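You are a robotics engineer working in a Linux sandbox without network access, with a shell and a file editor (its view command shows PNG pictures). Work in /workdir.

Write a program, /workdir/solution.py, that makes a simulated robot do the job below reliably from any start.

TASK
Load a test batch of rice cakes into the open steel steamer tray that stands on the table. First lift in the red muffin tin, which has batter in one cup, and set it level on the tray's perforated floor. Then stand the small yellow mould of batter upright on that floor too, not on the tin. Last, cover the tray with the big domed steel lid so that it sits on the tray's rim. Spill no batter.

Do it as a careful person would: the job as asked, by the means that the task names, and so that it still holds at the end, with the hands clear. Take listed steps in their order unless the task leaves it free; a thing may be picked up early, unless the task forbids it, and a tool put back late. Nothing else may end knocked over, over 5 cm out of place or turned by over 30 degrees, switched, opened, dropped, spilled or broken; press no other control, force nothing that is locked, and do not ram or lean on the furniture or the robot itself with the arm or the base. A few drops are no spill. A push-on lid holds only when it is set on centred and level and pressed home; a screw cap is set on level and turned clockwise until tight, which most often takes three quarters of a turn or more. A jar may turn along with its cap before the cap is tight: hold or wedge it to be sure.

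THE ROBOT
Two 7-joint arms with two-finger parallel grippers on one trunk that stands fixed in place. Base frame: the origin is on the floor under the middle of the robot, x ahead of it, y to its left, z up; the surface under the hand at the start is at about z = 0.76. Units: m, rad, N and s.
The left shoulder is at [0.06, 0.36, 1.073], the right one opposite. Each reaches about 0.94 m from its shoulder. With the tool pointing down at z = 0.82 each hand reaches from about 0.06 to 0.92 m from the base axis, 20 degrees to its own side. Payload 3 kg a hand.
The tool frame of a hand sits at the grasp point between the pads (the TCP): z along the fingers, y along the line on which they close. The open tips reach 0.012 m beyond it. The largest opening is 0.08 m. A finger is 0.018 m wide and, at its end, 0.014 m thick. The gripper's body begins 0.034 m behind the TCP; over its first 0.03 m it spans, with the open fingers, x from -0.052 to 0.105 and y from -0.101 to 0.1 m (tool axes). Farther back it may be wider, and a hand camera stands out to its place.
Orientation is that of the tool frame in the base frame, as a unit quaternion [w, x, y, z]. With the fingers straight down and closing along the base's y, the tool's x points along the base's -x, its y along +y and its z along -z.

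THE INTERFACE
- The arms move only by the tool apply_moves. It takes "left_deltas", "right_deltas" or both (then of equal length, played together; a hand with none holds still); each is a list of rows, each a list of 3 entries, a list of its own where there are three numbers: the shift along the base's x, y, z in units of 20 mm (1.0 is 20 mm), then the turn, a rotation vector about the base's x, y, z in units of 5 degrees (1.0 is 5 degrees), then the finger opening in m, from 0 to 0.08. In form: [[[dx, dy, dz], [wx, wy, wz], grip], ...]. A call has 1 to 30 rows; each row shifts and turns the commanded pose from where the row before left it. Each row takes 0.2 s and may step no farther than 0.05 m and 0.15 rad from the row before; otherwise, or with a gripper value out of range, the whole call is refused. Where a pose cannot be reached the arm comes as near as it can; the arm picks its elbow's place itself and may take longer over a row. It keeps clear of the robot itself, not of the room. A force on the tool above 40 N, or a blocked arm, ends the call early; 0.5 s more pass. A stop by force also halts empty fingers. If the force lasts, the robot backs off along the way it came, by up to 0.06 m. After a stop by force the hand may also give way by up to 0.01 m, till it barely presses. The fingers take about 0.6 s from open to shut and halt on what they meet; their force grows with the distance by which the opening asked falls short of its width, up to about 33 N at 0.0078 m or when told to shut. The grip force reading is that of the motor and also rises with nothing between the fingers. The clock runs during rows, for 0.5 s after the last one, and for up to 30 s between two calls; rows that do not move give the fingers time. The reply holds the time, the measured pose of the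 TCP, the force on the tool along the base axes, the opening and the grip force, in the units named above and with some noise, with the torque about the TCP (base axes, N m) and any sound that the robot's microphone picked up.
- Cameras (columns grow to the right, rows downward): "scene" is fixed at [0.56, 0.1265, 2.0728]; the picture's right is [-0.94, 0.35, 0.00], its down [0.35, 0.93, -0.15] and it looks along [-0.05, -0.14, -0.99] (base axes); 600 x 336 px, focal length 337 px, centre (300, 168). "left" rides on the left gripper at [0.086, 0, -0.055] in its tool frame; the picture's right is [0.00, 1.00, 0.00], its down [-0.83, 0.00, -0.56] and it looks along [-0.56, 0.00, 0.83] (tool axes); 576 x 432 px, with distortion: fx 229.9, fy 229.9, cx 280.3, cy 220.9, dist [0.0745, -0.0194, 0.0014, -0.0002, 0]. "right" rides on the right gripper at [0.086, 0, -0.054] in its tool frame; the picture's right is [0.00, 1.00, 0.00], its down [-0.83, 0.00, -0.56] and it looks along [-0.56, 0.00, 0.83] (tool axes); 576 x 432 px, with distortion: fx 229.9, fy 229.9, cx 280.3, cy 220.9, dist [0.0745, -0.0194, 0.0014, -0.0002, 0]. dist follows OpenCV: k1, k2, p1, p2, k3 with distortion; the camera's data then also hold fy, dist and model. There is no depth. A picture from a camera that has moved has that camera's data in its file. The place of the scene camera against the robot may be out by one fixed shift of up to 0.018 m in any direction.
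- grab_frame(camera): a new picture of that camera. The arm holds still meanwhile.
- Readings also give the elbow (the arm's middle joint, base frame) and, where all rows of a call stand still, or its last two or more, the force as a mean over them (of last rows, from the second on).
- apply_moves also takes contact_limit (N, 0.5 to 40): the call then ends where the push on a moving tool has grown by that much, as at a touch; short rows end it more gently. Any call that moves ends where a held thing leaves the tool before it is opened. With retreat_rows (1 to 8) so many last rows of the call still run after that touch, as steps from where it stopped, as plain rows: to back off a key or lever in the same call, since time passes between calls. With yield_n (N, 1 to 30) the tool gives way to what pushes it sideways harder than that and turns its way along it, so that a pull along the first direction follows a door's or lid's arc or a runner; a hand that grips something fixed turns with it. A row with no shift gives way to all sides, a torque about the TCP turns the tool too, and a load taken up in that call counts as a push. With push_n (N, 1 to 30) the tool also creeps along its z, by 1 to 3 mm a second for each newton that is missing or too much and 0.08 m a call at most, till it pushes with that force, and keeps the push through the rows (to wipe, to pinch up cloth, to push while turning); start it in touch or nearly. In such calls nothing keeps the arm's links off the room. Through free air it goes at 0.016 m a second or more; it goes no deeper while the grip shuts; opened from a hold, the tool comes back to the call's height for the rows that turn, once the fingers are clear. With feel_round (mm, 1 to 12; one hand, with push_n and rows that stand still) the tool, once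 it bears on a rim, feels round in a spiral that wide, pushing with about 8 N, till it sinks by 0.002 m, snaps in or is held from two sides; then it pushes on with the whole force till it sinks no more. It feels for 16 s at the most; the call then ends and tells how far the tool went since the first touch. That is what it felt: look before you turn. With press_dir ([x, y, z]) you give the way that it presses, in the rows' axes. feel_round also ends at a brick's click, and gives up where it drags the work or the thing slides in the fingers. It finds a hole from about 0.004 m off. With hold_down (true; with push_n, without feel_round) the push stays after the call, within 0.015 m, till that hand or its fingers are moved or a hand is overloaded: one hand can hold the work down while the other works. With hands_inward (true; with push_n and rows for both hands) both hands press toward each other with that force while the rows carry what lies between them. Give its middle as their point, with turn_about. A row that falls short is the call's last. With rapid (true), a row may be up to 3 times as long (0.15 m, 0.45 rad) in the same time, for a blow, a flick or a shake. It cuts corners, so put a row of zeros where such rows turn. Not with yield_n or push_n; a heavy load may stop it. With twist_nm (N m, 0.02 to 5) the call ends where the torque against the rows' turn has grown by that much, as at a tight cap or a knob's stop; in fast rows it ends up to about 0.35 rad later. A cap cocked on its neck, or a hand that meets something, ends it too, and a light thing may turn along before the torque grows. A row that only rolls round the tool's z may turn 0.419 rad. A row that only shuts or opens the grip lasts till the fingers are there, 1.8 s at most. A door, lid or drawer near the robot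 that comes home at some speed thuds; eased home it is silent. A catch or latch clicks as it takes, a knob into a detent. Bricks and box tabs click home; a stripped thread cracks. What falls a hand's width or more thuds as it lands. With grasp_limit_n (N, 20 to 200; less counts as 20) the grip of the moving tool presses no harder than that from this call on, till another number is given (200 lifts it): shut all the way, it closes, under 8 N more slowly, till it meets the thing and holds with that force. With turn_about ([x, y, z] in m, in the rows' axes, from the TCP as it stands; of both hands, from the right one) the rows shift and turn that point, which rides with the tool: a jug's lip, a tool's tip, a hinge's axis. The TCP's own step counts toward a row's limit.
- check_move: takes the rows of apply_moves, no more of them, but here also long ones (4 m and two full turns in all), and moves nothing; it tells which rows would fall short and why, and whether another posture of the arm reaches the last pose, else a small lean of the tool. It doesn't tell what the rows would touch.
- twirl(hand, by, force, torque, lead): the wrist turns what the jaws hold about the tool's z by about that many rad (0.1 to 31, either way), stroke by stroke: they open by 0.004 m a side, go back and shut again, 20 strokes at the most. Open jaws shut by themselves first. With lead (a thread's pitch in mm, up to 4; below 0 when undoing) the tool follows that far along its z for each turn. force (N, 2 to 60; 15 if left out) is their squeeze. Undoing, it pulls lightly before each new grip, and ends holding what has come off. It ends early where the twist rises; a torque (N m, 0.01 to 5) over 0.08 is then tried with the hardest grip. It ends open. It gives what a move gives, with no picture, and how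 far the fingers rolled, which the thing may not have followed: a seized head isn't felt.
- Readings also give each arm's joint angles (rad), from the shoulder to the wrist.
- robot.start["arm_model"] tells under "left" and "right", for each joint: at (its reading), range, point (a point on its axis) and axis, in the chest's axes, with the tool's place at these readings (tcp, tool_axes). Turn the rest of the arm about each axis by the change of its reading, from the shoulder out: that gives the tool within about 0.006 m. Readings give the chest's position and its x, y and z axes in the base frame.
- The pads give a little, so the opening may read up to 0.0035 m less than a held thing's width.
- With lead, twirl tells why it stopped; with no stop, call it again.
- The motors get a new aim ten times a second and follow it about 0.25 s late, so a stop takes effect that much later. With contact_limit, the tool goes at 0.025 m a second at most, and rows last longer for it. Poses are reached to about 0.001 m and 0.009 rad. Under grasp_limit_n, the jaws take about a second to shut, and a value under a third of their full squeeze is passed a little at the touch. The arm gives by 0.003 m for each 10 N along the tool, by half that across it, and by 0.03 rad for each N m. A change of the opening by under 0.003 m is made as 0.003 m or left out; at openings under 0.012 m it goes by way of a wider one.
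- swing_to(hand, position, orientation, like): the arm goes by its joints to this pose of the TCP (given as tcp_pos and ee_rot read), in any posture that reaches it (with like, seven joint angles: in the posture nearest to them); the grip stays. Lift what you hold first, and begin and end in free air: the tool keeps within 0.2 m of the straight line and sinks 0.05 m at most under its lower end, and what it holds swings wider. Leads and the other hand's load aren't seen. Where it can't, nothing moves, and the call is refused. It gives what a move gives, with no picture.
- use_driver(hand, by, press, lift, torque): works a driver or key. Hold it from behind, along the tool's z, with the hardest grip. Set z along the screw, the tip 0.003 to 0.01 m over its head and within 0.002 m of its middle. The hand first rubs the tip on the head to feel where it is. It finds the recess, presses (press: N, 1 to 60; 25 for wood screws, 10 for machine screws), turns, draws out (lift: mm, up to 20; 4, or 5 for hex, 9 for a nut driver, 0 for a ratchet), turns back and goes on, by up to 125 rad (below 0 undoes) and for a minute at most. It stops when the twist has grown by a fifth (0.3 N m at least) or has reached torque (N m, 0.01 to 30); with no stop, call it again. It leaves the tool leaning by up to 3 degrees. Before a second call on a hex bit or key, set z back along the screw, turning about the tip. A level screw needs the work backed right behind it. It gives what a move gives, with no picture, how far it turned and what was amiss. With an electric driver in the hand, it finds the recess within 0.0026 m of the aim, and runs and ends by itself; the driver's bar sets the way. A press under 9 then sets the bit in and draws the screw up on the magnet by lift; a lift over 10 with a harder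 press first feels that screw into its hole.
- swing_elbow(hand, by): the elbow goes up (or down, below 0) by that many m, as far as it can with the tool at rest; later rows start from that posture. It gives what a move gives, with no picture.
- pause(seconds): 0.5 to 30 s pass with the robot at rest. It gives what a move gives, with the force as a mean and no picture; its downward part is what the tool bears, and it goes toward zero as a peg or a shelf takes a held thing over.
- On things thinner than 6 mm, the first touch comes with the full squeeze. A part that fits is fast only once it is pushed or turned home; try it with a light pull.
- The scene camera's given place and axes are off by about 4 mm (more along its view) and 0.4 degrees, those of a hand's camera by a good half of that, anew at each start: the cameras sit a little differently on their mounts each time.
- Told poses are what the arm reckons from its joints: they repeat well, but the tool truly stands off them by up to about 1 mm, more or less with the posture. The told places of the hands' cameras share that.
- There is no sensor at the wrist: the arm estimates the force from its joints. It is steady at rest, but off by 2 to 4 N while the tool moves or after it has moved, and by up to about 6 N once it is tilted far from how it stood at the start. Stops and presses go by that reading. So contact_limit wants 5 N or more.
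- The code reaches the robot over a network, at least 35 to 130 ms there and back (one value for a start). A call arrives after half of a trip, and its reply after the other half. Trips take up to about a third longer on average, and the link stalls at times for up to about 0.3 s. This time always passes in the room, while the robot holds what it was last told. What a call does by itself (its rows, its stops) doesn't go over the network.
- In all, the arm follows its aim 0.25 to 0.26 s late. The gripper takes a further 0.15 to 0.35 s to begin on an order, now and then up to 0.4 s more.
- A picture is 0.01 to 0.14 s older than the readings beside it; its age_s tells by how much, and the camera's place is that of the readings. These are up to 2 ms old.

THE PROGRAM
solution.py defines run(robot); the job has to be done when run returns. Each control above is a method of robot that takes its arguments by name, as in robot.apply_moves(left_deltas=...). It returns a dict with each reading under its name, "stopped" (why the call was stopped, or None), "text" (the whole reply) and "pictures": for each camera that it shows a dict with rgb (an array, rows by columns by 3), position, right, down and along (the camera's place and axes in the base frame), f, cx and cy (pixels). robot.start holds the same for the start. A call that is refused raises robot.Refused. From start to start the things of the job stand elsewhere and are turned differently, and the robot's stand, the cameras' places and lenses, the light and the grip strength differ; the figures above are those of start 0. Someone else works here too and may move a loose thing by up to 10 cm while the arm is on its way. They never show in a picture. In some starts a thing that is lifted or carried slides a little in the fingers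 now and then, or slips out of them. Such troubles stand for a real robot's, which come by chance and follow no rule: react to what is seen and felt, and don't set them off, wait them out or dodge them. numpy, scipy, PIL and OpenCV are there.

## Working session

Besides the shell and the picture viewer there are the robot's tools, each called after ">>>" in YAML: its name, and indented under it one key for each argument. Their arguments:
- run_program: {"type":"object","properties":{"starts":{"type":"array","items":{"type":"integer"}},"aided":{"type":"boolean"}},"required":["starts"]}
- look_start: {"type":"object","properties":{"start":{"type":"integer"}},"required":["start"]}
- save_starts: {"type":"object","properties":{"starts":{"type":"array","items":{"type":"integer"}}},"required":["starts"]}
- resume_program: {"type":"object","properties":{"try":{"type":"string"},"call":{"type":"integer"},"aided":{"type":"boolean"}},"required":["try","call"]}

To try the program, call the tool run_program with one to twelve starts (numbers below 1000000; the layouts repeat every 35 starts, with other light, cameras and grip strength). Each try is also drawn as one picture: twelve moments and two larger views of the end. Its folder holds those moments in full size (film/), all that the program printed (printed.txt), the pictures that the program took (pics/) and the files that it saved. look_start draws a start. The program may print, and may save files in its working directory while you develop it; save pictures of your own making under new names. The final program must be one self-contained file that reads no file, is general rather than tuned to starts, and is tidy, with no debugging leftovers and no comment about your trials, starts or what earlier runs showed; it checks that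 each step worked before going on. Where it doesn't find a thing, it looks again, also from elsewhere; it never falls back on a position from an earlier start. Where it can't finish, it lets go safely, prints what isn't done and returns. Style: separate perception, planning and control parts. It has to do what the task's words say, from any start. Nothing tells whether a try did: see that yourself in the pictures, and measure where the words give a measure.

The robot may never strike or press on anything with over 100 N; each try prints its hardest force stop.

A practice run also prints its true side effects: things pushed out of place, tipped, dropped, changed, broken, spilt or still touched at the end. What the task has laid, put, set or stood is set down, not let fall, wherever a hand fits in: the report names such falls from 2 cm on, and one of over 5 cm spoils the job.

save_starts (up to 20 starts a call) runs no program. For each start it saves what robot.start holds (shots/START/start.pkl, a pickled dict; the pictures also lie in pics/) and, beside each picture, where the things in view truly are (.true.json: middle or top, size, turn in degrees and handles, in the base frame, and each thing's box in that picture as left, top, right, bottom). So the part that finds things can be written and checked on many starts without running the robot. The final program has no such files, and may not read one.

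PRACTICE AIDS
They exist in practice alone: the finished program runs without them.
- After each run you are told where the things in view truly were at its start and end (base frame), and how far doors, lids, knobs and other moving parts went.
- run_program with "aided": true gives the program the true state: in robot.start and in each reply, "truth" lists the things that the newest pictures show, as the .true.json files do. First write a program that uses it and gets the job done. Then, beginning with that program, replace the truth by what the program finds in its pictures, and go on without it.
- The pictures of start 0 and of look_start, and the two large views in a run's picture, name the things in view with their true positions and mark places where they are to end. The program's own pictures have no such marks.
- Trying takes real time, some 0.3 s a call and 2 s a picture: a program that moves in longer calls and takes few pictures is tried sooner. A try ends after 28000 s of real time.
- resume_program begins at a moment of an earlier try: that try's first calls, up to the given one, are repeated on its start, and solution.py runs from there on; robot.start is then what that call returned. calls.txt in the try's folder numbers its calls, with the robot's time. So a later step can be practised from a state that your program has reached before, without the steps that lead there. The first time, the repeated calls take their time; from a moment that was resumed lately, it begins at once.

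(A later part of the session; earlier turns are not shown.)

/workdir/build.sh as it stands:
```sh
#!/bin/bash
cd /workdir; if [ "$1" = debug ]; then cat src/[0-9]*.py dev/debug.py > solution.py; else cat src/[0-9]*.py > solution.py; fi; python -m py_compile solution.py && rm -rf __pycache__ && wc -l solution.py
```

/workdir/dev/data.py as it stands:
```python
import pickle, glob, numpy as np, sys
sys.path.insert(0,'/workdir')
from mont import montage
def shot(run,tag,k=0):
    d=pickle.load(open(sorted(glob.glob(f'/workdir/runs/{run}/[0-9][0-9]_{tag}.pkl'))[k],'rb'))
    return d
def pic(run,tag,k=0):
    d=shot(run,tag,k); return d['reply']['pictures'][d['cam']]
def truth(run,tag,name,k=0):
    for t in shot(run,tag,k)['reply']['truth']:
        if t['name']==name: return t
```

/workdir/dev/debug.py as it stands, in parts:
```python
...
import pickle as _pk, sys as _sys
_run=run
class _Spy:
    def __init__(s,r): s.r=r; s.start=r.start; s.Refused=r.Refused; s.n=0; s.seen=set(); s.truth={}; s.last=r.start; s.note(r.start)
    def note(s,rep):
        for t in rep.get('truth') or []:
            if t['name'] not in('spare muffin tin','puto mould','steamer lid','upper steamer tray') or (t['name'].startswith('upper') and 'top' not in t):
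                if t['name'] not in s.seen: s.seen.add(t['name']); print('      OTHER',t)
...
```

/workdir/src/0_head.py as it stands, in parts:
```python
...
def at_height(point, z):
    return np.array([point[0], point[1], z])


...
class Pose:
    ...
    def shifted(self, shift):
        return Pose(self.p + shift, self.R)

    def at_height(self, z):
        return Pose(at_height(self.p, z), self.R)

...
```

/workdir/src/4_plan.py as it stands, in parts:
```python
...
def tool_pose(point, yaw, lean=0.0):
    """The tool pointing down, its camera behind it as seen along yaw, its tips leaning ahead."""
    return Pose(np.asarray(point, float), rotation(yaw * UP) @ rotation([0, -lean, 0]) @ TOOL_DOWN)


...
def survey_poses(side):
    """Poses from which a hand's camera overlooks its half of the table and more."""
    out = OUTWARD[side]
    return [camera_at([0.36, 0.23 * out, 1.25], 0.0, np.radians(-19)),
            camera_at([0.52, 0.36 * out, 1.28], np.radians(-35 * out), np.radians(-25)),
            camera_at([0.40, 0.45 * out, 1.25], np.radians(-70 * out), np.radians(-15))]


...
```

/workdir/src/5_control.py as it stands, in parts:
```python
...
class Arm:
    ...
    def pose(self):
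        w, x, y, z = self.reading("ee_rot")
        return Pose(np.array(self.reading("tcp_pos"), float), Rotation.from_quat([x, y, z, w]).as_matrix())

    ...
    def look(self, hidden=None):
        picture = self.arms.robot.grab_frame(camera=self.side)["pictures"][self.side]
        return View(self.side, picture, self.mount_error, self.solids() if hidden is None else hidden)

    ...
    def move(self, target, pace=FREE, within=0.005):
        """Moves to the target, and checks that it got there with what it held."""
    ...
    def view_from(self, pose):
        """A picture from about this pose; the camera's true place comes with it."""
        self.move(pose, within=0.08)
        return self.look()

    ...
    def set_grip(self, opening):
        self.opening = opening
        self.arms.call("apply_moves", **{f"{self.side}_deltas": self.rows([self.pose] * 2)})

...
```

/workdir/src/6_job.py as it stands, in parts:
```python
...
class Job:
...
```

```bash
cd /workdir && cat src/3_outline.py
```

```text
# --- Fitting a known outline to the edges in pictures ---

@dataclass(frozen=True)
class Shape:
    """What a thing looks like.

    cue(view) is an image in which the thing is higher than its surroundings, by
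    about contrast. outline(eye) gives points on its silhouette and tangents that
    run counterclockwise round it, for a camera at eye; all in the thing's frame.
    """
    cue: Callable
    contrast: float
    outline: Callable


@dataclass(frozen=True)
class Fit:
    pose: Pose
    support: float


@dataclass(frozen=True)
class Edges:
    """Outline points, the edge pixels found for them, and how clear those are."""
    view: View
    points: np.ndarray
    pixels: np.ndarray
    normals: np.ndarray
    weights: np.ndarray

    def misses(self, pose):
        return ((self.view.project(pose.apply(self.points)) - self.pixels) * self.normals).sum(axis=1)


def find_edges(shape, pose, view, cue, reach):
    """Looks across the outline, up to reach to either side, for the steepest fall of the cue."""
    points, tangents = shape.outline(pose.inverse().apply(view.pose.p))
    seen = view.sees(pose.apply(points))
    points, tangents = points[seen], tangents[seen]
    pixels = view.project(pose.apply(points))
    normals = unit(view.project(pose.apply(points + 0.001 * tangents)) - pixels)[:, ::-1] * [-1, 1]
    span = np.maximum(reach * view.focal[0] / np.linalg.norm(pose.apply(points) - view.pose.p, axis=1), 2.0)
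    steps = np.arange(-30, 30.1, 0.5)
    across = pixels[:, None] + steps[:, None] * normals[:, None]
    fall = -ndimage.gaussian_filter1d(view.sample(cue, across), 1.6, axis=1, order=1) * 6 / shape.contrast
    fall *= ndimage.minimum_filter1d(view.sample(view.clear, across) > 0.99, 9, axis=1)
    nearness = np.clip(1 - (steps / (1.5 * span[:, None])) ** 2, 0, 1)
    best = np.argmax((np.sqrt(np.maximum(fall, 0)) * nearness)[:, 1:-1], axis=1) + 1
    before, peak, after = (fall[np.arange(len(points)), best + k] for k in (-1, 0, 1))
    found = pixels + (steps[best] + 0.5 * peak_offset(before, peak, after))[:, None] * normals
    return Edges(view, points, found, normals, np.clip(peak, 0, 1))


def fit_outline(shape, guess, views, freedom, reaches=(0.008, 0.004, 0.002, 0.002), camera_sigma=0.0005):
    """The pose near guess whose outline lies on the views' edges.

    freedom holds how far the pose is likely to be off, as in Pose.nudged. The
    fit's support is the share of the outline in view that lies on clear edges.
    """
    cues = [shape.cue(view) for view in views]
    x = np.zeros(6 + 3 * len(views))

    def poses(x):
        pose = guess.nudged(x[:6] * freedom)
        return [pose.shifted(camera_sigma * camera_error) for camera_error in x[6:].reshape(-1, 3)]

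    def residuals(x, edges):
        misses = np.concatenate([found.misses(pose) for found, pose in zip(edges, poses(x))]) / 0.7
        weights = np.concatenate([found.weights for found in edges])
        return np.concatenate([x, weights * np.sign(misses) * np.sqrt(2 * np.log1p(misses ** 2))])

    for reach in reaches:
        edges = [find_edges(shape, pose, view, cue, reach) for pose, view, cue in zip(poses(x), views, cues)]
        x = optimize.least_squares(residuals, x, args=(edges,), max_nfev=20).x
    on_edge = np.concatenate([(np.abs(found.misses(pose)) < 1.5) & (found.weights > 0.35)
                              for found, pose in zip(edges, poses(x))])
    return Fit(guess.nudged(x[:6] * freedom), on_edge.sum() / max(len(on_edge), 30))


ON_A_SURFACE = np.array([0.01, 0.01, 0.0003, 0.0, 0.0, 0.1])
ANY_WAY = np.array([0.006, 0.006, 0.006, 0.04, 0.04, 0.04])


# --- The tin: a red rectangle with round corners ---

def tin_distance(points):
    """How far points, in the tin's frame, lie outside its edge as seen from above."""
    beyond = np.abs(points[..., :2]) - (TIN_HALF - TIN_CORNER)
    return np.linalg.norm(np.maximum(beyond, 0), axis=-1) + np.minimum(beyond.max(axis=-1), 0) - TIN_CORNER


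def tin_edge():
    """Points round the tin's edge, at the height of its underside, and the outward directions there."""
    rays = heading(np.linspace(0, 2 * np.pi, 96, endpoint=False))
    points = 0.2 * rays
    for _ in range(8):
        points -= tin_distance(points)[:, None] * rays
    core = np.append(TIN_HALF - TIN_CORNER, 0)
    return points, unit(points - np.clip(points, -core, core))


def tin_outline(eye):
    """Seen at a flat angle the glossy tin looks grey, so those parts are left out."""
    points, outward = tin_edge()
    points = points + TIN_HEIGHT * UP
    steep = unit(eye - points)[:, 2] > 0.55
    return points[steep], np.cross(UP, outward[steep])


TIN_SHAPE = Shape(lambda view: np.tanh(view.redness() / 0.5), 0.5, tin_outline)


def spot_tin(view, z):
    """Rough poses of red patches of the tin's shape that stand at height z."""
    grid = Grid(z + TIN_HEIGHT, 0.005)
    redness, seen = view.from_above(view.redness(), grid)
    red = np.float32(np.clip((redness - 0.35) / 0.1, -1, 1) * seen)
    yaws = np.radians(np.arange(0, 180, 6))
    scores = []
    for yaw in yaws:
        distance = tin_distance(grid.offsets(0.17) @ rotation(yaw * UP)[:2, :2])
        inside, outside = (distance < -0.002) & (distance > -0.02), (distance > 0.002) & (distance < 0.02)
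        kernel = np.float32(inside / inside.sum() - outside / outside.sum()) / 2
        scores.append(cv2.filter2D(red, -1, kernel, borderType=cv2.BORDER_CONSTANT))
    return [Pose.level(at_height(grid.points[i, j], z), yaws[np.argmax([score[i, j] for score in scores])])
            for i, j in grid.peaks(np.max(scores, axis=0), 0.35, 0.1)[:2]]


# --- The mould: a small yellow ring round pale batter ---

def mould_outline(eye):
    outward = heading(np.linspace(0, 2 * np.pi, 60, endpoint=False))
    top, foot = MOULD_RADIUS * outward + MOULD_HEIGHT * UP, MOULD_FOOT_RADIUS * outward
    tangents = np.cross(UP, outward)
    wall_hidden = ((eye - top) * np.cross(tangents, top - foot)).sum(axis=1) < 0
    return top[wall_hidden], tangents[wall_hidden]


MOULD_SHAPE = Shape(View.yellowness, 0.4, mould_outline)


def spot_mould(view, z):
    """Rough poses of yellow rings of the mould's size that stand at height z."""
    grid = Grid(z + MOULD_HEIGHT, 0.0015)
    yellowness, seen = view.from_above(view.yellowness(), grid)
    yellow = cv2.GaussianBlur(yellowness, (0, 0), 1.0)
    rays = heading(np.linspace(0, 2 * np.pi, 24, endpoint=False))
    rises = [np.clip(grid.beside(yellow, (MOULD_RADIUS - 0.003) * ray)
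                     - grid.beside(yellow, (MOULD_RADIUS + 0.012) * ray), -0.1, 0.3) / 0.3 for ray in rays]
    pale = grid.ring_mean(yellow, 0.022, MOULD_RADIUS) > grid.ring_mean(yellow, 0.0, 0.012)
    score = cv2.GaussianBlur(np.mean(rises, axis=0), (0, 0), 2.0) * (pale & ndimage.binary_erosion(seen, iterations=12))
    return [Pose.level(at_height(grid.points[i, j], z)) for i, j in grid.peaks(score, 0.4, 0.03)[:3]]


# --- The lid: a large circle with a black bow handle above its middle ---

def handle_axis():
    """Points along the middle of the lid's handle, from foot to foot, and its direction there."""
    bend = np.linspace(0, np.pi / 2, 7)[1:-1]
    half = np.vstack([
        np.linspace([BAR_HALF, 0, -LEG_LENGTH], [BAR_HALF, 0, -BAR_BEND], 10),
        [BAR_HALF - BAR_BEND, 0, -BAR_BEND] + BAR_BEND * heading(bend)[:, [0, 2, 1]],
        np.linspace([BAR_HALF - BAR_BEND, 0, 0], [0.0015, 0, 0], 10)])
    points = np.vstack([half, half[::-1] * [-1, 1, 1]])
    return points, unit(np.gradient(points, axis=0))


HANDLE_AXIS, HANDLE_ALONG = handle_axis()


def handle_outline(eye):
    aside = BAR_RADIUS * unit(np.cross(HANDLE_AXIS - eye, HANDLE_ALONG))
    points, tangents = np.vstack([HANDLE_AXIS + aside, HANDLE_AXIS - aside]), np.vstack([HANDLE_ALONG, -HANDLE_ALONG])
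    passes = np.linalg.norm(np.cross(unit(points - eye)[:, None], HANDLE_AXIS - eye), axis=2).min(axis=1)
    uncovered = passes > 0.93 * BAR_RADIUS
    return points[uncovered], tangents[uncovered]


LID_SHAPE = Shape(lambda view: -view.brightness(), 0.4, handle_outline)


def spot_lid_circles(view, tray):
    """Circles of the lid's size on the table, the tray's own left out."""
    grid = Grid(TABLE_Z + SKIRT_HEIGHT, 0.004)
    image, seen = view.from_above(cv2.GaussianBlur(view.brightness(), (0, 0), 0.8), grid)
    slopes = np.stack(np.gradient(image), axis=-1) * ndimage.binary_erosion(seen, iterations=2)[..., None]
    score = np.zeros_like(image)
    rays = heading(np.linspace(0, 2 * np.pi, 60, endpoint=False))
    for ray in rays:
        across, along = np.abs(slopes @ ray[:2]), np.abs(slopes @ np.cross(UP, ray)[:2])
        edge = cv2.dilate(np.float32(np.clip((across - 2 * along) / 0.08, 0, 1)), np.ones((2, 2)))
        score += grid.beside(edge, LID_RADIUS * ray) / len(rays)
    score[level_distance(grid.points, tray.p) < RIM_RADIUS + 0.7 * LID_RADIUS] = 0
    return [Fit(Pose.level(grid.points[i, j]), score[i, j]) for i, j in grid.peaks(score, 0.15, 0.04)[:3]]


def spot_handle(views, around, reach, yaws):
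    """The level pose, within reach of a point, at which the lid's handle looks darkest."""
    places = Grid(around[2], 0.003, around, reach).points.reshape(-1, 1, 3)
    brightness = [cv2.GaussianBlur(view.brightness(), (0, 0), 1.0) for view in views]
    turns = [rotation(yaw * UP) for yaw in yaws]
    scores = np.array([sum(dark_bar_score(view, image, places + HANDLE_AXIS[::2] @ turn.T, HANDLE_ALONG[::2] @ turn.T)
                           for view, image in zip(views, brightness)) for turn in turns]) / len(views)
    k, place = np.unravel_index(np.argmax(scores), scores.shape)
    return Fit(Pose(places[place, 0], turns[k]), scores[k, place])


def spot_lid(view, tray):
    """The rough pose of the lid on the table: a circle with the handle over its middle."""
    options = []
    for circle in spot_lid_circles(view, tray):
        handle = spot_handle([view], at_height(circle.pose.p, LID_ON_TABLE_Z), 0.03, np.radians(np.arange(0, 180, 7.5)))
        if handle.support > 0.15:
            options.append(Fit(handle.pose, circle.support + handle.support))
    return max(options, key=lambda fit: fit.support).pose if options else None


def measure_lid(views, guess, freedom, reach):
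    """The lid's pose from close views of its handle, if that lies within reach of the guess."""
    rough = spot_handle(views, guess.p, reach, guess.yaw + np.radians(np.arange(-20, 21, 5)))
    fit = fit_outline(LID_SHAPE, rough.pose, views, freedom)
    return fit.pose if fit.support > 0.65 else None


def measure_held_lid(pinched, own_view, side_view):
    """How the lid hangs in the fingers, given its pose had it not slid since the grip.

    The view from the side shows its slide and pitch; the hand's own, its roll about the bar.
    """
    lid = pinched
    for view, freedom, camera_sigma in ((side_view, [0.003, 0, 0.008, 0, 0.02, 0], 0.0007),
                                        (own_view, [0, 0, 0, 0.02, 0, 0], 0.002)):
        fit = fit_outline(LID_SHAPE, lid, [view], np.array(freedom), (0.012, 0.006, 0.003, 0.002), camera_sigma)
        if fit.support > 0.6:
            lid = fit.pose
    return lid


def find_dish(dish, view, tray, near=None):
    """The pose of the tin or the mould, on the table or on the tray's floor."""
    fits = []
    for rough in dish.spot(view, TABLE_Z):
        if near is None or level_distance(rough.p, near.p) < 0.2:
            rough = rough.at_height(FLOOR_Z if in_tray(rough, tray) else TABLE_Z)
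            fits.append(fit_outline(dish.shape, rough, [view], ON_A_SURFACE))
    best = max(fits, key=lambda fit: fit.support, default=None)
    return best.pose if best and best.support > 0.8 else None
```

```bash
cd /workdir && ls runs/012_start14 && grep -v "OTHER" runs/012_start14/printed.txt | cut -c1-230 | sed -n 18,120p
```

```text
01_survey.search.pkl
02_survey.pkl
03_survey.pkl
04_survey.pkl
05_survey.pkl
06_survey.search.pkl
07_load.search.pkl
08_load.pick.see.pkl
09_load.pick.see.pkl
10_load.pick.see.pkl
11_load.pick.see.pkl
12_load.check_tray.pkl
calls.txt
film
film.png
pics
printed.txt
solution.py
   18.9 l 7 [0.6432, 0.2752, 1.1966] w 0.0799 F [-1.5, -0.3, -1.2] q [0.0, 0.1, 0.1, 1.6, -0.0, 1.4, -1.2] 
   PIC 5 left survey
      TRAY 88 [0.721, -0.0475, 0.76] yaw -10.1 tilt 0.00 up [0.0, 0.0] ERR [1.0, 2.5, -0.0]
   21.6 l 1 [0.6429, 0.2738, 1.1954] w 0.0799 F [-0.8, -0.3, -0.1] q [0.0, 0.1, 0.1, 1.6, -0.0, 1.4, -1.2] 
      CAL [0.7204, -0.05, 0.76] yaw -9.9 tilt 0.00 up [0.0, 0.0] ERR [0.4, -0.0, -0.0] {'left': [-0.4, 0.7, 0.3, -1.6, -1.2, -3.3], 'right': [0.3, 0.2, -1.2, 1.8, -0.8, 2.5]}
   25.1 l 12 [0.4235, 0.2303, 1.1717] w 0.0799 F [-0.6, 0.2, -0.3] q [0.1, -0.3, 0.2, 2.1, 0.1, 1.7, 0.2] 
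   PIC 6 left survey.search
      SPOTLID [0.466, 0.342, 0.978] yaw 90.0 tilt 0.00 up [0.0, 0.0] ERR [-4.0, -8.0, 0.0] skirtERR [-4.0, -8.0]
   29.7 r 11 [0.4242, -0.2294, 1.1706] w 0.0799 F [0.7, 0.4, 0.0] q [-0.2, -0.4, 0.4, 2.1, 0.2, 1.7, 0.2] 
   PIC 7 right load.search
      FIT n tin 1 sup 1.00 [0.3602, -0.2305, 0.7595] yaw 90.0 tilt 0.00 up [0.0, 0.0] ERR [0.2, -0.5, -0.5]
   33.2 l 12 [0.6445, 0.2757, 1.1955] w 0.0799 F [-2.6, 1.0, 0.1] q [0.1, 0.1, 0.1, 1.6, -0.0, 1.4, -1.2] 
   CHECK ['right_deltas'] every row is in reach
   36.7 r 14 [0.3603, -0.2601, 1.0094] w 0.058 F [-1.1, 1.3, -0.1] q [0.2, -0.7, 0.1, 2.9, 0.1, 0.9, -1.3] 
   PIC 8 right load.pick.see
      FIT n tin 1 sup 1.00 [0.3606, -0.2296, 0.7598] yaw 90.0 tilt 0.00 up [0.0, 0.0] ERR [0.6, 0.4, -0.2]
   38.7 r 4 [0.3604, -0.2745, 0.8691] w 0.058 F [-0.9, 0.3, 0.8] q [0.2, -0.3, 0.1, 3.0, 0.1, 0.4, -1.3] 
   PIC 9 right load.pick.see
      FIT n tin 1 sup 0.98 [0.3601, -0.2293, 0.76] yaw 90.1 tilt 0.00 up [0.0, 0.0] ERR [0.1, 0.7, 0.0]
   40.7 r 4 [0.3601, -0.2295, 0.8134] w 0.058 F [-0.7, 0.8, 1.2] q [0.2, 0.0, 0.2, 2.9, -0.0, 0.2, -1.1] 
   43.1 r 9 [0.3603, -0.2299, 0.779] w 0.058 F [0.1, 0.7, 1.1] q [0.3, 0.2, 0.1, 2.9, -0.2, 0.0, -1.0] 
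   44.3 r 1 [0.3601, -0.2299, 0.779] w 0.0295 F [-1.1, -1.1, 1.2] q [0.3, 0.2, 0.1, 2.9, -0.2, 0.0, -1.0] stopped in row 1 (right hand): the force on the tool passed its limit at 40 N (the reading
   45.3 r 10 [0.3599, -0.2303, 0.8105] w 0.0221 F [-1.9, 2.2, -4.5] q [0.2, 0.1, 0.2, 2.9, -0.0, 0.2, -1.1] stopped in row 3 (right hand): the held thing left the tool; the commanded pose is now the
While setting the tin on the tray's floor: the right arm was stopped: stopped in row 3 (right hand): the held thing left the tool; the commanded pose is now the measured one.
   46.1 r 1 [0.36, -0.2303, 0.8105] w 0.0221 F [-1.6, 2.2, -4.6] q [0.2, 0.1, 0.2, 2.9, -0.0, 0.2, -1.1] 
   47.8 r 11 [0.3599, -0.2289, 0.7958] w 0.0223 F [-1.3, -0.6, -3.8] q [0.2, 0.1, 0.2, 2.9, -0.1, 0.1, -1.1] stopped in row 6 (right hand): the force on the tool changed by as much as was asked; the 
   49.2 r 1 [0.3604, -0.2299, 0.7961] w 0.0602 F [0.5, 0.4, 0.9] q [0.2, 0.1, 0.2, 2.9, -0.1, 0.1, -1.1] 
   52.0 r 11 [0.3595, -0.2296, 1.0094] w 0.0602 F [1.3, 0.0, -0.7] q [0.2, -0.6, 0.2, 2.8, 0.2, 0.9, -1.3] 
   52.8 l 1 [0.6437, 0.2753, 1.1965] w 0.0799 F [0.4, -0.3, -0.9] q [0.1, 0.1, 0.1, 1.6, -0.0, 1.4, -1.2] 
   CHECK ['right_deltas'] every row is in reach
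   54.1 r 1 [0.3604, -0.2594, 1.0095] w 0.0573 F [-0.2, 1.3, 0.2] q [0.2, -0.7, 0.1, 2.9, 0.1, 1.0, -1.3] 
   PIC 10 right load.pick.see
      TRUTH n tin ([0.36, -0.229, 0.776], 0, None) 0.0
      FIT n tin 1 sup 1.00 [0.3607, -0.2288, 0.7598] yaw 90.2 tilt 0.00 up [0.0, 0.0] ERR [0.7, 0.2, -0.2]
   55.9 r 4 [0.3599, -0.2734, 0.8695] w 0.0573 F [-0.5, -0.1, 2.1] q [0.2, -0.3, 0.1, 3.0, 0.1, 0.4, -1.4] 
   PIC 11 right load.pick.see
      FIT n tin 1 sup 1.00 [0.3604, -0.2283, 0.76] yaw 90.3 tilt 0.00 up [0.0, 0.0] ERR [0.4, 0.7, -0.0]
   57.9 r 4 [0.3607, -0.2284, 0.8133] w 0.0573 F [-1.0, 0.3, 0.2] q [0.2, 0.0, 0.2, 2.9, -0.1, 0.2, -1.1] 
   60.3 r 9 [0.3612, -0.2285, 0.7792] w 0.0573 F [0.7, -0.1, 0.5] q [0.3, 0.2, 0.0, 2.9, -0.3, 0.0, -0.9] 
   62.1 r 1 [0.3612, -0.2286, 0.7791] w 0.0295 F [-0.2, 0.4, 1.0] q [0.3, 0.2, 0.0, 2.9, -0.3, 0.0, -0.9] 
   64.7 r 10 [0.3598, -0.229, 0.9358] w 0.0295 F [-1.0, 1.7, -3.7] q [0.2, -0.5, 0.3, 2.9, 0.2, 0.7, -1.3] 
   65.4 l 1 [0.6443, 0.2756, 1.1962] w 0.0799 F [-0.8, 0.2, -0.6] q [0.1, 0.1, 0.1, 1.6, -0.0, 1.4, -1.2] 
   PIC 12 left load.check_tray
      TRUTH n tin ([0.36, -0.229, 0.932], 0, None) 0.0
      TRAY 88 [0.7204, -0.0501, 0.76] yaw -9.9 tilt 0.00 up [0.0, 0.0] ERR [0.4, -0.1, -0.0]
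   69.1 r 24 [0.5037, -0.1715, 0.9376] w 0.028 F [-0.8, 1.0, 0.1] q [0.0, 0.0, 0.4, 2.4, -0.0, 0.7, -0.7] stopped in row 11 (right hand): the force on the tool passed its limit at 40 N (the readin
While setting the tin on the tray's floor: the right arm was stopped: stopped in row 11 (right hand): the force on the tool passed its limit at 40 N (the readings are from after the stop); the commanded pose is now the measured on
   71.7 r 10 [0.3607, -0.2285, 0.9371] w 0.0 F [-0.3, -0.2, -1.8] q [0.2, -0.5, 0.3, 2.9, 0.2, 0.7, -1.3] 
Traceback (most recent call last):
  File "solution.py", line 1226, in run
    if step():
       ~~~~^^
  File "solution.py", line 1018, in <lambda>
    ("setting the tin on the tray's floor", lambda: self.load(TIN)),
                                                    ~~~~~~~~~^^^^^
  File "solution.py", line 1093, in load
    arm.move(transfer.release.at_height(transfer.carry_z), CARRY)
    ~~~~~~~~^^^^^^^^^^^^^^^^^^^^^^^^^^^^^^^^^^^^^^^^^^^^^^^^^^^^^
  File "solution.py", line 955, in move
    raise Setback(f"the {self.side} arm was stopped: {stop}")
<run_path>.Setback: the right arm was stopped: stopped in row 11 (right hand): the force on the tool passed its limit at 40 N (the readings are from after the stop); the commanded pose is now the measured one

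During handling of the above exception, another exception occurred:

Traceback (most recent call last):
  File "solution.py", line 1293, in run
    _SPY.append(_Spy(robot)); _run(_SPY[0])
                              ~~~~^^^^^^^^^
  File "solution.py", line 1230, in run
    job.free_hands()
    ~~~~~~~~~~~~~~^^
  File "solution.py", line 1212, in free_hands
    arm.move(at_level := self.came_from.at_height(arm.pose.p[2]), CARRY)
    ~~~~~~~~^^^^^^^^^^^^^^^^^^^^^^^^^^^^^^^^^^^^^^^^^^^^^^^^^^^^^^^^^^^^
  File "solution.py", line 953, in move
    raise Setback("it slipped out of the fingers")
<run_path>.Setback: it slipped out of the fingers
```

View /workdir/runs/012_start14/film.png

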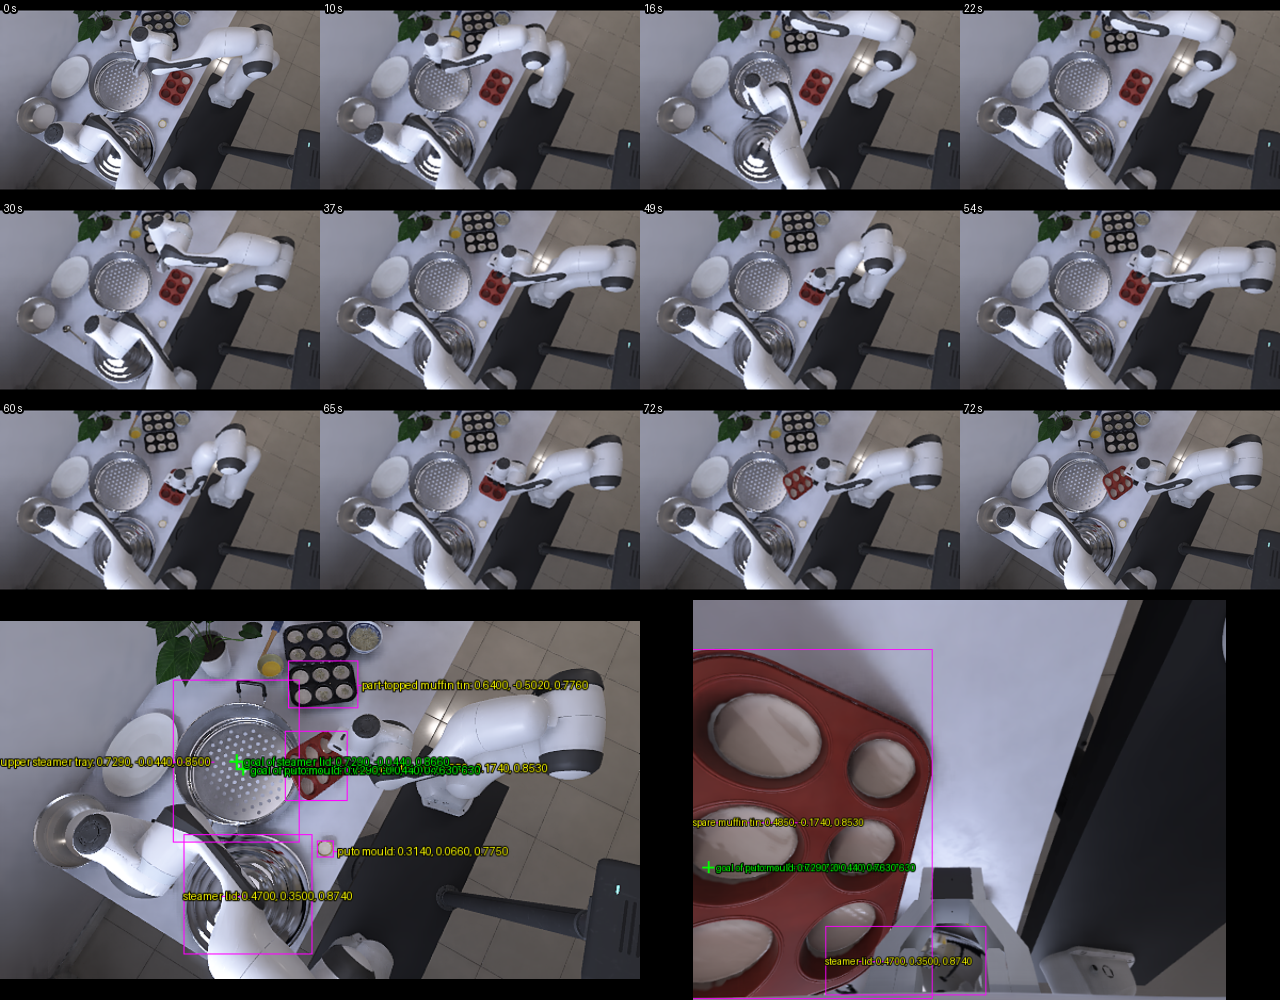

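```bash
cd /workdir && cat runs/012_start14/calls.txt | cut -c1-260 | tail -32; ls runs/012_start14/film; for r in runs/01[12]_*; do echo $r; grep -n "While\|stopped in.*limit\|left the tool" $r/printed.txt | cut -c1-150; done
```

```text
13 25.1 s apply_moves
14 25.2 s grab_frame
15 29.7 s apply_moves
16 29.7 s grab_frame
17 33.2 s apply_moves
18 33.3 s check_move
19 36.7 s apply_moves
20 36.7 s grab_frame
21 38.7 s apply_moves
22 38.8 s grab_frame
23 40.7 s apply_moves
24 43.1 s apply_moves
25 44.3 s apply_moves
26 45.3 s apply_moves
27 46.1 s apply_moves
28 47.8 s apply_moves
29 49.2 s apply_moves
30 52.0 s apply_moves
31 52.8 s apply_moves
32 52.9 s check_move
33 54.1 s apply_moves
34 54.2 s grab_frame
35 55.9 s apply_moves
36 56.0 s grab_frame
37 57.9 s apply_moves
38 60.3 s apply_moves
39 62.1 s apply_moves
40 64.7 s apply_moves
41 65.4 s apply_moves
42 65.5 s grab_frame
43 69.1 s apply_moves
44 71.7 s apply_moves
00_0s.png
01_10s.png
02_16s.png
03_22s.png
04_30s.png
05_37s.png
06_49s.png
07_54s.png
08_60s.png
09_65s.png
10_72s.png
11_72s.png
runs/011_start5
99:   123.3 l 5 [0.4705, 0.2499, 1.0172] w 0.0 F [-1.2, 1.0, 0.8] q [-0.1, -0.3, 0.1, 2.6, 1.0, 1.1, -2.2] stopped in row 5 (left hand): the held thin
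100:While covering the tray with the lid: it slipped out of the fingers.
runs/012_start1
runs/012_start14
44:   44.3 r 1 [0.3601, -0.2299, 0.779] w 0.0295 F [-1.1, -1.1, 1.2] q [0.3, 0.2, 0.1, 2.9, -0.2, 0.0, -1.0] stopped in row 1 (right hand): the force 
45:   45.3 r 10 [0.3599, -0.2303, 0.8105] w 0.0221 F [-1.9, 2.2, -4.5] q [0.2, 0.1, 0.2, 2.9, -0.0, 0.2, -1.1] stopped in row 3 (right hand): the held
46:While setting the tin on the tray's floor: the right arm was stopped: stopped in row 3 (right hand): the held thing left the tool; the commanded po
68:   69.1 r 24 [0.5037, -0.1715, 0.9376] w 0.028 F [-0.8, 1.0, 0.1] q [0.0, 0.0, 0.4, 2.4, -0.0, 0.7, -0.7] stopped in row 11 (right hand): the force
69:While setting the tin on the tray's floor: the right arm was stopped: stopped in row 11 (right hand): the force on the tool passed its limit at 40 
83:<run_path>.Setback: the right arm was stopped: stopped in row 11 (right hand): the force on the tool passed its limit at 40 N (the readings are fro
runs/012_start17
runs/012_start2
runs/012_start6
runs/012_start9
```

```bash
cd /workdir && cat > solution.py <<'EOF'
import numpy as np
from scipy.spatial.transform import Rotation
def run(robot):
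    r=robot.start
    def show(r,t):
        print(t,r['clock'],r['right_tcp_pos'],'w',r['right_grip_width'],'ff',r['right_finger_force'],'F',r['right_contact_force'],'T',r['right_wrist_torque'],r['stopped'])
        for x in r.get('truth') or []:
            if x['name']=='spare muffin tin': print('   ',x)
    show(r,'start')
    robot.grab_frame(camera='right')
    d=np.array([0.5037-0.3598,-0.1715+0.229,0])/11
    for k in range(7):
        r=robot.apply_moves(right_deltas=[[(d/0.02).tolist(),[0,0,-70/24/5],0.0]]*2)
        show(r,k)
        g=robot.grab_frame(camera='right')
        for x in g.get('truth') or []:
            if x['name']=='spare muffin tin': print('   ',x)
        if r['stopped']: break
    robot.grab_frame(camera='left')
EOF
```

```text
(no output)
```

>>> resume_program:
  try: "012_start14"
  call: 42
  aided: true

```text
start 14: the program ran to its end; ended at 72 s after 14 calls; force stops 1, the hardest at 40 N; side effects: tin spare tipped; tin spare was dropped, not set down; spare muffin tin was let fall 8 cm into its place; picture: runs/013_start14/film.png
truly, at the start (base frame, m): spare muffin tin middle [0.36, -0.23, 0.776], turned 0.0 degrees; upper steamer tray top [0.72, -0.05, 0.763], turned -70.0 degrees; puto mould middle [0.314, 0.066, 0.775], turned -171.0 degrees; steamer lid middle [0.47, 0.35, 0.874], turned -90.0 degrees; rim of the upper steamer tray top [0.72, -0.05, 0.866], turned -78.0 degrees; upper steamer tray middle [0.72, -0.05, 0.85], turned -70.0 degrees
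truly, at the end (base frame, m): spare muffin tin middle [0.483, -0.178, 0.85], turned -38.0 degrees; upper steamer tray top [0.722, -0.049, 0.763], turned -70.0 degrees; puto mould middle [0.314, 0.066, 0.775], turned -171.0 degrees; steamer lid middle [0.47, 0.35, 0.874], turned -90.0 degrees; rim of the upper steamer tray top [0.722, -0.049, 0.866], turned -78.0 degrees; upper steamer tray middle [0.722, -0.049, 0.85], turned -70.0 degrees; part-topped muffin tin middle [0.64, -0.502, 0.776], turned 127.0 degrees
truly, parts that move: anthurium leaf turns from -25 (shut) to 35 (open) degrees: 0 at the start, 0 to 0 on the way, 0 at the end; anthurium leaf turns from -25 (shut) to 35 (open) degrees: 0 at the start, 0 to 0 on the way, 0 at the end; anthurium leaf turns from -25 (shut) to 35 (open) degrees: 0.1 at the start, 0.1 to 0.1 on the way, 0.1 at the end; anthurium leaf turns from -25 (shut) to 35 (open) degrees: 0 at the start, 0 to 0 on the way, 0 at the end; anthurium flower turns from -25 (shut) to 35 (open) degrees: -0 at the start, -0 to -0 on the way, -0 at the end; anthurium leaf turns from -25 (shut) to 35 (open) degrees: 0.1 at the start, 0.1 to 0.1 on the way, 0.1 at the end; anthurium leaf turns from -25 (shut) to 35 (open) degrees: 0.1 at the start, 0.1 to 0.1 on the way, 0.1 at the end; anthurium flower turns from -25 (shut) to 35 (open) degrees: 0 at the start, 0 to 0 on the way, 0 at the end
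.2179, 0.9352] w 0.0295 ff 25.3 F [-0.1, 0.4, -3.4] T [-0.17, -0.05, 0.15] None
    {'name': 'spare muffin tin', 'centre': [0.387, -0.219, 0.932], 'size': [0.186, 0.268, 0.032], 'yaw': -5.0, 'tilt': 0, 'foot_top_z': [0.915, 0.949]}
    {'name': 'spare muffin tin', 'centre': [0.387, -0.219, 0.932], 'size': [0.186, 0.268, 0.032], 'yaw': -5.0, 'tilt': 0, 'foot_top_z': [0.915, 0.949]}
1 67.7 [0.4124, -0.2083, 0.9349] w 0.0295 ff 24.9 F [-1.2, 0.6, -3.1] T [-0.16, -0.19, -0.01] None
    {'name': 'spare muffin tin', 'centre': [0.413, -0.209, 0.932], 'size': [0.186, 0.268, 0.032], 'yaw': -11.0, 'tilt': 0, 'foot_top_z': [0.915, 0.949]}
    {'name': 'spare muffin tin', 'centre': [0.413, -0.209, 0.932], 'size': [0.186, 0.268, 0.032], 'yaw': -11.0, 'tilt': 0, 'foot_top_z': [0.915, 0.949]}
2 68.8 [0.4392, -0.1976, 0.9347] w 0.0295 ff 25.2 F [-0.5, 1.5, -1.7] T [-0.23, -0.09, 0.07] None
    {'name': 'spare muffin tin', 'centre': [0.439, -0.198, 0.932], 'size': [0.186, 0.268, 0.032], 'yaw': -17.0, 'tilt': 0, 'foot_top_z': [0.915, 0.948]}
    {'name': 'spare muffin tin', 'centre': [0.439, -0.198, 0.932], 'size': [0.186, 0.268, 0.032], 'yaw': -17.0, 'tilt': 0, 'foot_top_z': [0.915, 0.948]}
3 69.8 [0.4647, -0.1874, 0.9351] w 0.0295 ff 24.6 F [-0.2, 0.7, -3.1] T [-0.27, 0.01, 0.01] None
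    {'name': 'spare muffin tin', 'centre': [0.465, -0.188, 0.932], 'size': [0.186, 0.268, 0.032], 'yaw': -23.0, 'tilt': 0, 'foot_top_z': [0.915, 0.949]}
    {'name': 'spare muffin tin', 'centre': [0.465, -0.188, 0.932], 'size': [0.186, 0.268, 0.032], 'yaw': -23.0, 'tilt': 0, 'foot_top_z': [0.915, 0.949]}
4 70.9 [0.4915, -0.1767, 0.9363] w 0.0206 ff 0.0 F [-1.1, 0.0, 1.1] T [-0.12, -0.18, -0.05] None
    {'name': 'spare muffin tin', 'centre': [0.481, -0.181, 0.853], 'size': [0.186, 0.268, 0.032], 'yaw': -35.0, 'tilt': 39, 'foot_top_z': [0.745, 0.96]}
    {'name': 'spare muffin tin', 'centre': [0.482, -0.18, 0.852], 'size': [0.186, 0.268, 0.032], 'yaw': -36.0, 'tilt': 39, 'foot_top_z': [0.744, 0.959]}
5 71.4 [0.4928, -0.1763, 0.9355] w 0.0055 ff 0.0 F [-0.1, -1.1, -0.2] T [-0.01, -0.18, 0.05] stopped in row 1 (right hand): the held thing left the tool; the commanded pose is now the measured one
    {'name': 'spare muffin tin', 'centre': [0.483, -0.178, 0.85], 'size': [0.186, 0.268, 0.032], 'yaw': -38.0, 'tilt': 41, 'foot_top_z': [0.74, 0.961]}
    {'name': 'spare muffin tin', 'centre': [0.483, -0.178, 0.85], 'size': [0.186, 0.268, 0.032], 'yaw': -38.0, 'tilt': 41, 'foot_top_z': [0.74, 0.961]}
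```

```bash
cd /workdir && grep -n "While\|stopped\|TRUTH n tin\|w 0.02" runs/008_start27/printed.txt | cut -c1-200 | head -30; cat > solution.py <<'EOF'
import numpy as np
def run(robot):
    r=robot.start
    def show(r,t):
        print(t,r['clock'],r['right_tcp_pos'],'w',r['right_grip_width'],'ff',r['right_finger_force'],'F',r['right_contact_force'],(r['stopped'] or '')[:70])
    for z in (0.798,0.795,0.792,0.789,0.786,0.783,0.780,0.777,0.775,0.773):
        dz=z-r['right_tcp_pos'][2]
        n=int(abs(dz)/0.004)+1
        r=robot.apply_moves(right_deltas=[[[0,0,dz/n/0.02],[0,0,0],0.045]]*n,contact_limit=8)
        if r['stopped']: show(r,'touch'); break
        r=robot.apply_moves(right_deltas=[[[0,0,0],[0,0,0],0.0]]*2)
        show(r,z)
        r=robot.apply_moves(right_deltas=[[[0,0,0],[0,0,0],0.045]])
    robot.grab_frame(camera='right')
EOF
```

```text
6:{'stopped': None, 'text': 'right hand would fall short: row 2 (row 2: the arm is stretched; short by 0.317 m and 0.663 rad; no clear posture reaches the last pose from here)', 'right hand would fall
23:STOPPED stopped in row 8 (right hand): the held thing left the tool; the commanded pose is now the measured one
24:   TEXT stopped in row 8 (right hand): the held thing left the tool; the commanded pose is now the measured one
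38:right 43.8 [ 0.3582 -0.3781  0.9345] err [ 0.2 -0.1 -0.5] 0.004 F [0.7, 1.0, -4.6] w 0.0253 33.1 q [-0.6 -0.6  0.6  3.   0.5  0.8 -2. ]
40:right 49.1 [ 0.7102 -0.2349  0.9351] err [-0.1  1.4  0.1] 0.005 F [-0.5, -0.2, -3.6] w 0.0253 33.9 q [-0.5  0.6  0.8  1.7 -0.5  1.   0.3]
43:right 51.6 [ 0.7104 -0.2368  0.8039] err [ 0.1 -0.5 -1.1] 0.007 F [0.9, 1.5, -3.2] w 0.0253 32.9 q [-0.4  0.8  0.6  1.7 -0.7  0.8  0.3]
44:STOPPED stopped in row 6 (right hand): the force on the tool changed by as much as was asked; the commanded pose now lies on the row's line, as far along as t
45:   TEXT stopped in row 6 (right hand): the force on the tool changed by as much as was asked; the commanded pose now lies on the row's line, as far along as the tool got
46:right 53.4 [ 0.7106 -0.2365  0.7922] err [ 0.3 -0.2 17.2] 0.007 F [-0.4, -0.5, -1.2] w 0.0252 32.7 q [-0.3  0.9  0.6  1.7 -0.7  0.8  0.3]
63:STOPPED stopped in row 8 (right hand): the force on the tool changed by as much as was asked; the commanded pose now lies on the row's line, as far along as t
64:   TEXT stopped in row 8 (right hand): the force on the tool changed by as much as was asked; the commanded pose now lies on the row's line, as far along as the tool got
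94:STOPPED stopped in row 11 (left hand): the force on the tool changed by as much as was asked; the commanded pose now lies on the row's line, as far along as t
95:   TEXT stopped in row 11 (left hand): the force on the tool changed by as much as was asked; the commanded pose now lies on the row's line, as far along as the tool got
```

>>> resume_program:
  try: "012_start14"
  call: 37
  aided: true

```text
start 14: the program ran to its end; ended at 92 s after 29 calls; force stops 1, the hardest at 40 N; side effects: tin spare is still touched; picture: runs/014_start14/film.png
truly, at the start (base frame, m): spare muffin tin middle [0.36, -0.23, 0.776], turned 0.0 degrees; upper steamer tray top [0.72, -0.05, 0.763], turned -70.0 degrees; puto mould middle [0.314, 0.066, 0.775], turned -171.0 degrees; steamer lid middle [0.47, 0.35, 0.874], turned -90.0 degrees; rim of the upper steamer tray top [0.72, -0.05, 0.866], turned -78.0 degrees; upper steamer tray middle [0.72, -0.05, 0.85], turned -70.0 degrees
truly, at the end (base frame, m): spare muffin tin middle [0.361, -0.229, 0.776], turned 0.0 degrees; upper steamer tray top [0.72, -0.05, 0.763], turned -70.0 degrees; puto mould middle [0.314, 0.066, 0.775], turned -171.0 degrees; steamer lid middle [0.47, 0.35, 0.874], turned -90.0 degrees; rim of the upper steamer tray top [0.72, -0.05, 0.866], turned -78.0 degrees; part-topped muffin tin middle [0.64, -0.502, 0.776], turned 127.0 degrees; upper steamer tray middle [0.72, -0.05, 0.85], turned -70.0 degrees
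truly, parts that move: anthurium leaf turns from -25 (shut) to 35 (open) degrees: 0 at the start, 0 to 0 on the way, 0 at the end; anthurium leaf turns from -25 (shut) to 35 (open) degrees: 0 at the start, 0 to 0 on the way, 0 at the end; anthurium leaf turns from -25 (shut) to 35 (open) degrees: 0.1 at the start, 0.1 to 0.1 on the way, 0.1 at the end; anthurium leaf turns from -25 (shut) to 35 (open) degrees: 0 at the start, 0 to 0 on the way, 0 at the end; anthurium flower turns from -25 (shut) to 35 (open) degrees: -0 at the start, -0 to -0 on the way, -0 at the end; anthurium leaf turns from -25 (shut) to 35 (open) degrees: 0.1 at the start, 0.1 to 0.1 on the way, 0.1 at the end; anthurium leaf turns from -25 (shut) to 35 (open) degrees: 0.1 at the start, 0.1 to 0.1 on the way, 0.1 at the end; anthurium flower turns from -25 (shut) to 35 (open) degrees: 0 at the start, 0 to 0 on the way, 0 at the end
0.798 60.8 [0.3612, -0.2283, 0.7979] w 0.0213 ff 24.9 F [-1.6, -0.1, 1.8] 
0.795 64.2 [0.3608, -0.2283, 0.7953] w 0.0224 ff 25.2 F [-2.1, 0.0, 1.7] 
0.792 68.0 [0.3612, -0.2284, 0.7919] w 0.0239 ff 24.4 F [-2.3, -1.5, 0.4] 
0.789 71.4 [0.361, -0.2283, 0.7892] w 0.0251 ff 24.4 F [-1.5, -0.4, 1.6] 
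0.786 74.7 [0.361, -0.2283, 0.7856] w 0.0267 ff 25.2 F [0.5, -0.1, 0.2] 
0.783 78.6 [0.3617, -0.2289, 0.7835] w 0.0276 ff 24.3 F [-2.4, -1.1, 0.9] 
0.78 81.7 [0.3616, -0.2289, 0.7803] w 0.0291 ff 25.4 F [-0.4, 0.3, 0.4] 
0.777 85.3 [0.3618, -0.2289, 0.7767] w 0.0307 ff 25.3 F [-0.2, -0.3, 1.2] 
0.775 89.2 [0.3612, -0.2281, 0.7751] w 0.0316 ff 25.5 F [0.0, -0.3, 0.1] 
touch 91.5 [0.3614, -0.2281, 0.7741] w 0.0447 ff 0.6 F [-1.4, 0.2, 0.5] stopped in row 1 (right hand): the force on the tool changed by as muc
```

```bash
cd /workdir && cat > solution.py <<'EOF'
import numpy as np
def run(robot):
    r=robot.start
    def show(r,t):
        print(t,r['clock'],r['right_tcp_pos'],'w',r['right_grip_width'],'ff',r['right_finger_force'],'F',r['right_contact_force'],(r['stopped'] or '')[:70])
    dz=0.776-r['right_tcp_pos'][2]; n=10
    r=robot.apply_moves(right_deltas=[[[0,0,dz/n/0.02],[0,0,0],0.05]]*n,contact_limit=8); show(r,'down')
    r=robot.apply_moves(right_deltas=[[[0,0,0],[0,0,0],0.0]]*3); show(r,'grip')
    r=robot.apply_moves(right_deltas=[[[0,0,0.8],[0,0,0],0.0]]*10); show(r,'lift')
    d=np.array([0.5037-0.3598,-0.1715+0.229,0])/11
    for k in range(6):
        r=robot.apply_moves(right_deltas=[[(d/0.02).tolist(),[0,0,-70/24/5],0.0]]*4)
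        show(r,k)
        if r['stopped']: break
    g=robot.grab_frame(camera='right')
    for x in g.get('truth') or []:
        if x['name']=='spare muffin tin': print('   ',x)
EOF
```

```text
(no output)
```

>>> resume_program:
  try: "012_start14"
  call: 37
  aided: true

```text
start 14: the program ran to its end; ended at 71 s after 9 calls; force stops 1, the hardest at 40 N; side effects: tray upper was pushed out of place; tray upper is still touched; picture: runs/015_start14/film.png
truly, at the start (base frame, m): spare muffin tin middle [0.36, -0.23, 0.776], turned 0.0 degrees; upper steamer tray top [0.72, -0.05, 0.763], turned -70.0 degrees; puto mould middle [0.314, 0.066, 0.775], turned -171.0 degrees; steamer lid middle [0.47, 0.35, 0.874], turned -90.0 degrees; rim of the upper steamer tray top [0.72, -0.05, 0.866], turned -78.0 degrees; upper steamer tray middle [0.72, -0.05, 0.85], turned -70.0 degrees
truly, at the end (base frame, m): spare muffin tin middle [0.362, -0.228, 0.776], turned 0.0 degrees; upper steamer tray top [0.795, -0.004, 0.763], turned -62.0 degrees; puto mould middle [0.314, 0.066, 0.775], turned -171.0 degrees; steamer lid middle [0.47, 0.35, 0.874], turned -90.0 degrees; rim of the upper steamer tray top [0.795, -0.004, 0.866], turned -70.0 degrees; upper steamer tray middle [0.795, -0.004, 0.85], turned -62.0 degrees; part-topped muffin tin middle [0.64, -0.502, 0.776], turned 127.0 degrees; butter bowl middle [0.857, -0.463, 0.782], turned -90.0 degrees; anthurium leaf middle [0.912, -0.404, 1.012], turned to 0.1 degrees (shut -25.0, open 35.0)
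truly, parts that move: anthurium leaf turns from -25 (shut) to 35 (open) degrees: 0.1 at the start, 0.1 to 0.1 on the way, 0.1 at the end
down 60.5 [0.3614, -0.2286, 0.7765] w 0.0503 ff 0.1 F [-0.3, 0.0, -1.3] 
grip 62.2 [0.3611, -0.2287, 0.7766] w 0.0307 ff 24.9 F [0.3, -0.8, 0.8] 
lift 63.6 [0.3609, -0.2285, 0.8458] w 0.0 ff 18.6 F [-1.6, 0.7, -0.5] stopped in row 5 (right hand): the held thing left the tool; the comma
0 65.0 [0.4133, -0.2075, 0.8456] w 0.0 ff 19.1 F [-1.2, 0.5, 1.3] 
1 66.4 [0.465, -0.1872, 0.8455] w 0.0 ff 18.6 F [-0.9, 0.8, 1.0] 
2 67.8 [0.5178, -0.1663, 0.8474] w 0.0 ff 19.1 F [-2.6, 0.0, 4.2] 
3 69.4 [0.57, -0.1453, 0.8475] w 0.0 ff 18.6 F [-5.8, -1.8, 7.0] 
4 70.7 [0.5978, -0.134, 0.8478] w 0.0 ff 18.4 F [-1.7, -0.8, 1.7] stopped in row 4 (right hand): the force on the tool passed its limit 
    {'name': 'spare muffin tin', 'centre': [0.362, -0.228, 0.776], 'size': [0.186, 0.268, 0.032], 'yaw': 0.0, 'tilt': 0, 'foot_top_z': [0.76, 0.792]}
```

```bash
cd /workdir && python - <<'EOF'
s=open('dev/debug.py').read()
s=s.replace("_run=run\n","_run=run\n_LOG=open('log.txt','w'); _print=print\ndef print(*a):\n    _print(*a,file=_LOG,flush=True)\n    if a and str(a[0])[:1]!=' ': _print(*[str(x)[:150] for x in a])\n")
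open('dev/debug.py','w').write(s)
EOF
cat dev/dv.py dev/ov.py dev/pv.py | head -80
cat > dev/x1.py <<'EOF'

def _run(robot):
    job=Job(robot); a=job.arms['right']
    a.set_grip(0.058)
    a.move(a.pose.at_height(1.1))
    for p in survey_poses('right')[:2]: a.view_from(p)
    c=np.array([0.485,-0.174,0.853])
    for yaw in (52,):
        g=tool_pose(c,np.radians(yaw),np.radians(35))
        a.view_from(g.shifted(-0.16*g.R[:,2]))
    job.arms['left'].look()
    job.arms['left'].view_from(survey_poses('left')[0])
EOF
cat src/[0-9]*.py dev/debug.py dev/x1.py > solution.py
```

```text
from pv import *
from ov import overlay
import cv2
def load(run,n): return pickle.load(open(glob.glob(f'/workdir/runs/{run}/{n:02d}_*.pkl')[0],'rb'))
def DV(run,n,hide=True,mounts=None):
    d=load(run,n); c=d['cam']; return S.View(c,d['reply']['pictures'][c],(mounts or d['mounts'])[c],hidden(d['last'],c) if hide else ())
def tool(run,n,h):
    last=load(run,n)['last']; q=last[h+'_ee_rot']; return S.Pose(np.array(last[h+'_tcp_pos']),S.Rotation.from_quat([q[1],q[2],q[3],q[0]]).as_matrix())
def lidtruth(run,n):
    t=load(run,n)['truth']['steamer lid']; return S.Pose.level(t['handles'][0],np.radians(t['yaw']))
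from pv import *
import cv2
def overlay(shape,p,v,reach=0.006,k=1,centre=None,size=(576,432)):
    e=S.find_edges(shape,p,v,shape.cue(v),reach); W,H=size
    u,w=np.int32(v.project(p.p if centre is None else centre)) if k>1 else (288,216)
    x0,y0=max(u-W//2//k,0),max(w-H//2//k,0)
    im=cv2.resize(np.uint8(255*(v.rgb/255)**0.7)[y0:y0+H//k,x0:x0+W//k],None,fx=k,fy=k,interpolation=cv2.INTER_CUBIC)
    for a,b,wt in zip(v.project(p.apply(e.points)),e.pixels,e.weights):
        cv2.circle(im,tuple(np.int32((a-[x0,y0]+.5)*k)),1,(0,0,255),-1); cv2.circle(im,tuple(np.int32((b-[x0,y0]+.5)*k)),1,(0,255,0) if wt>0.35 else (255,255,0),-1)
    return im
import sys, glob, pickle, json, numpy as np
sys.path.insert(0,'/workdir/dev'); sys.path.insert(0,'/workdir')
import types
S=types.ModuleType('S'); sys.modules['S']=S
exec(compile(''.join(open(f).read() for f in sorted(glob.glob('/workdir/src/[0-9]*.py'))),'all','exec'),S.__dict__)
from data import *
def hidden(last,h):
    if h=='scene' or not hasattr(S,'gripper_solids'): return ()
    q=last[h+'_ee_rot']; tool=S.Pose(np.array(last[h+'_tcp_pos']),S.Rotation.from_quat([q[1],q[2],q[3],q[0]]).as_matrix())
    return S.gripper_solids(tool,last[h+'_grip_width'])
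def V(run,tag,k=0,mounts=None):
    d=shot(run,tag,k); c=d['cam']
    return S.View(c,d['reply']['pictures'][c],(mounts or {}).get(c,np.zeros(6)),hidden(d['last'],c))
def SV(s,c):
    d=pickle.load(open(f'/workdir/shots/{s}/start.pkl','rb')); return S.View(c,d['pictures'][c],np.zeros(6),hidden(d,c))
def ST(s,name):
    for c in('scene','left','right'):
        for t in json.load(open(f'/workdir/shots/{s}/pics/000_{c}.true.json'))['things']:
            if t['name']==name: return t
```

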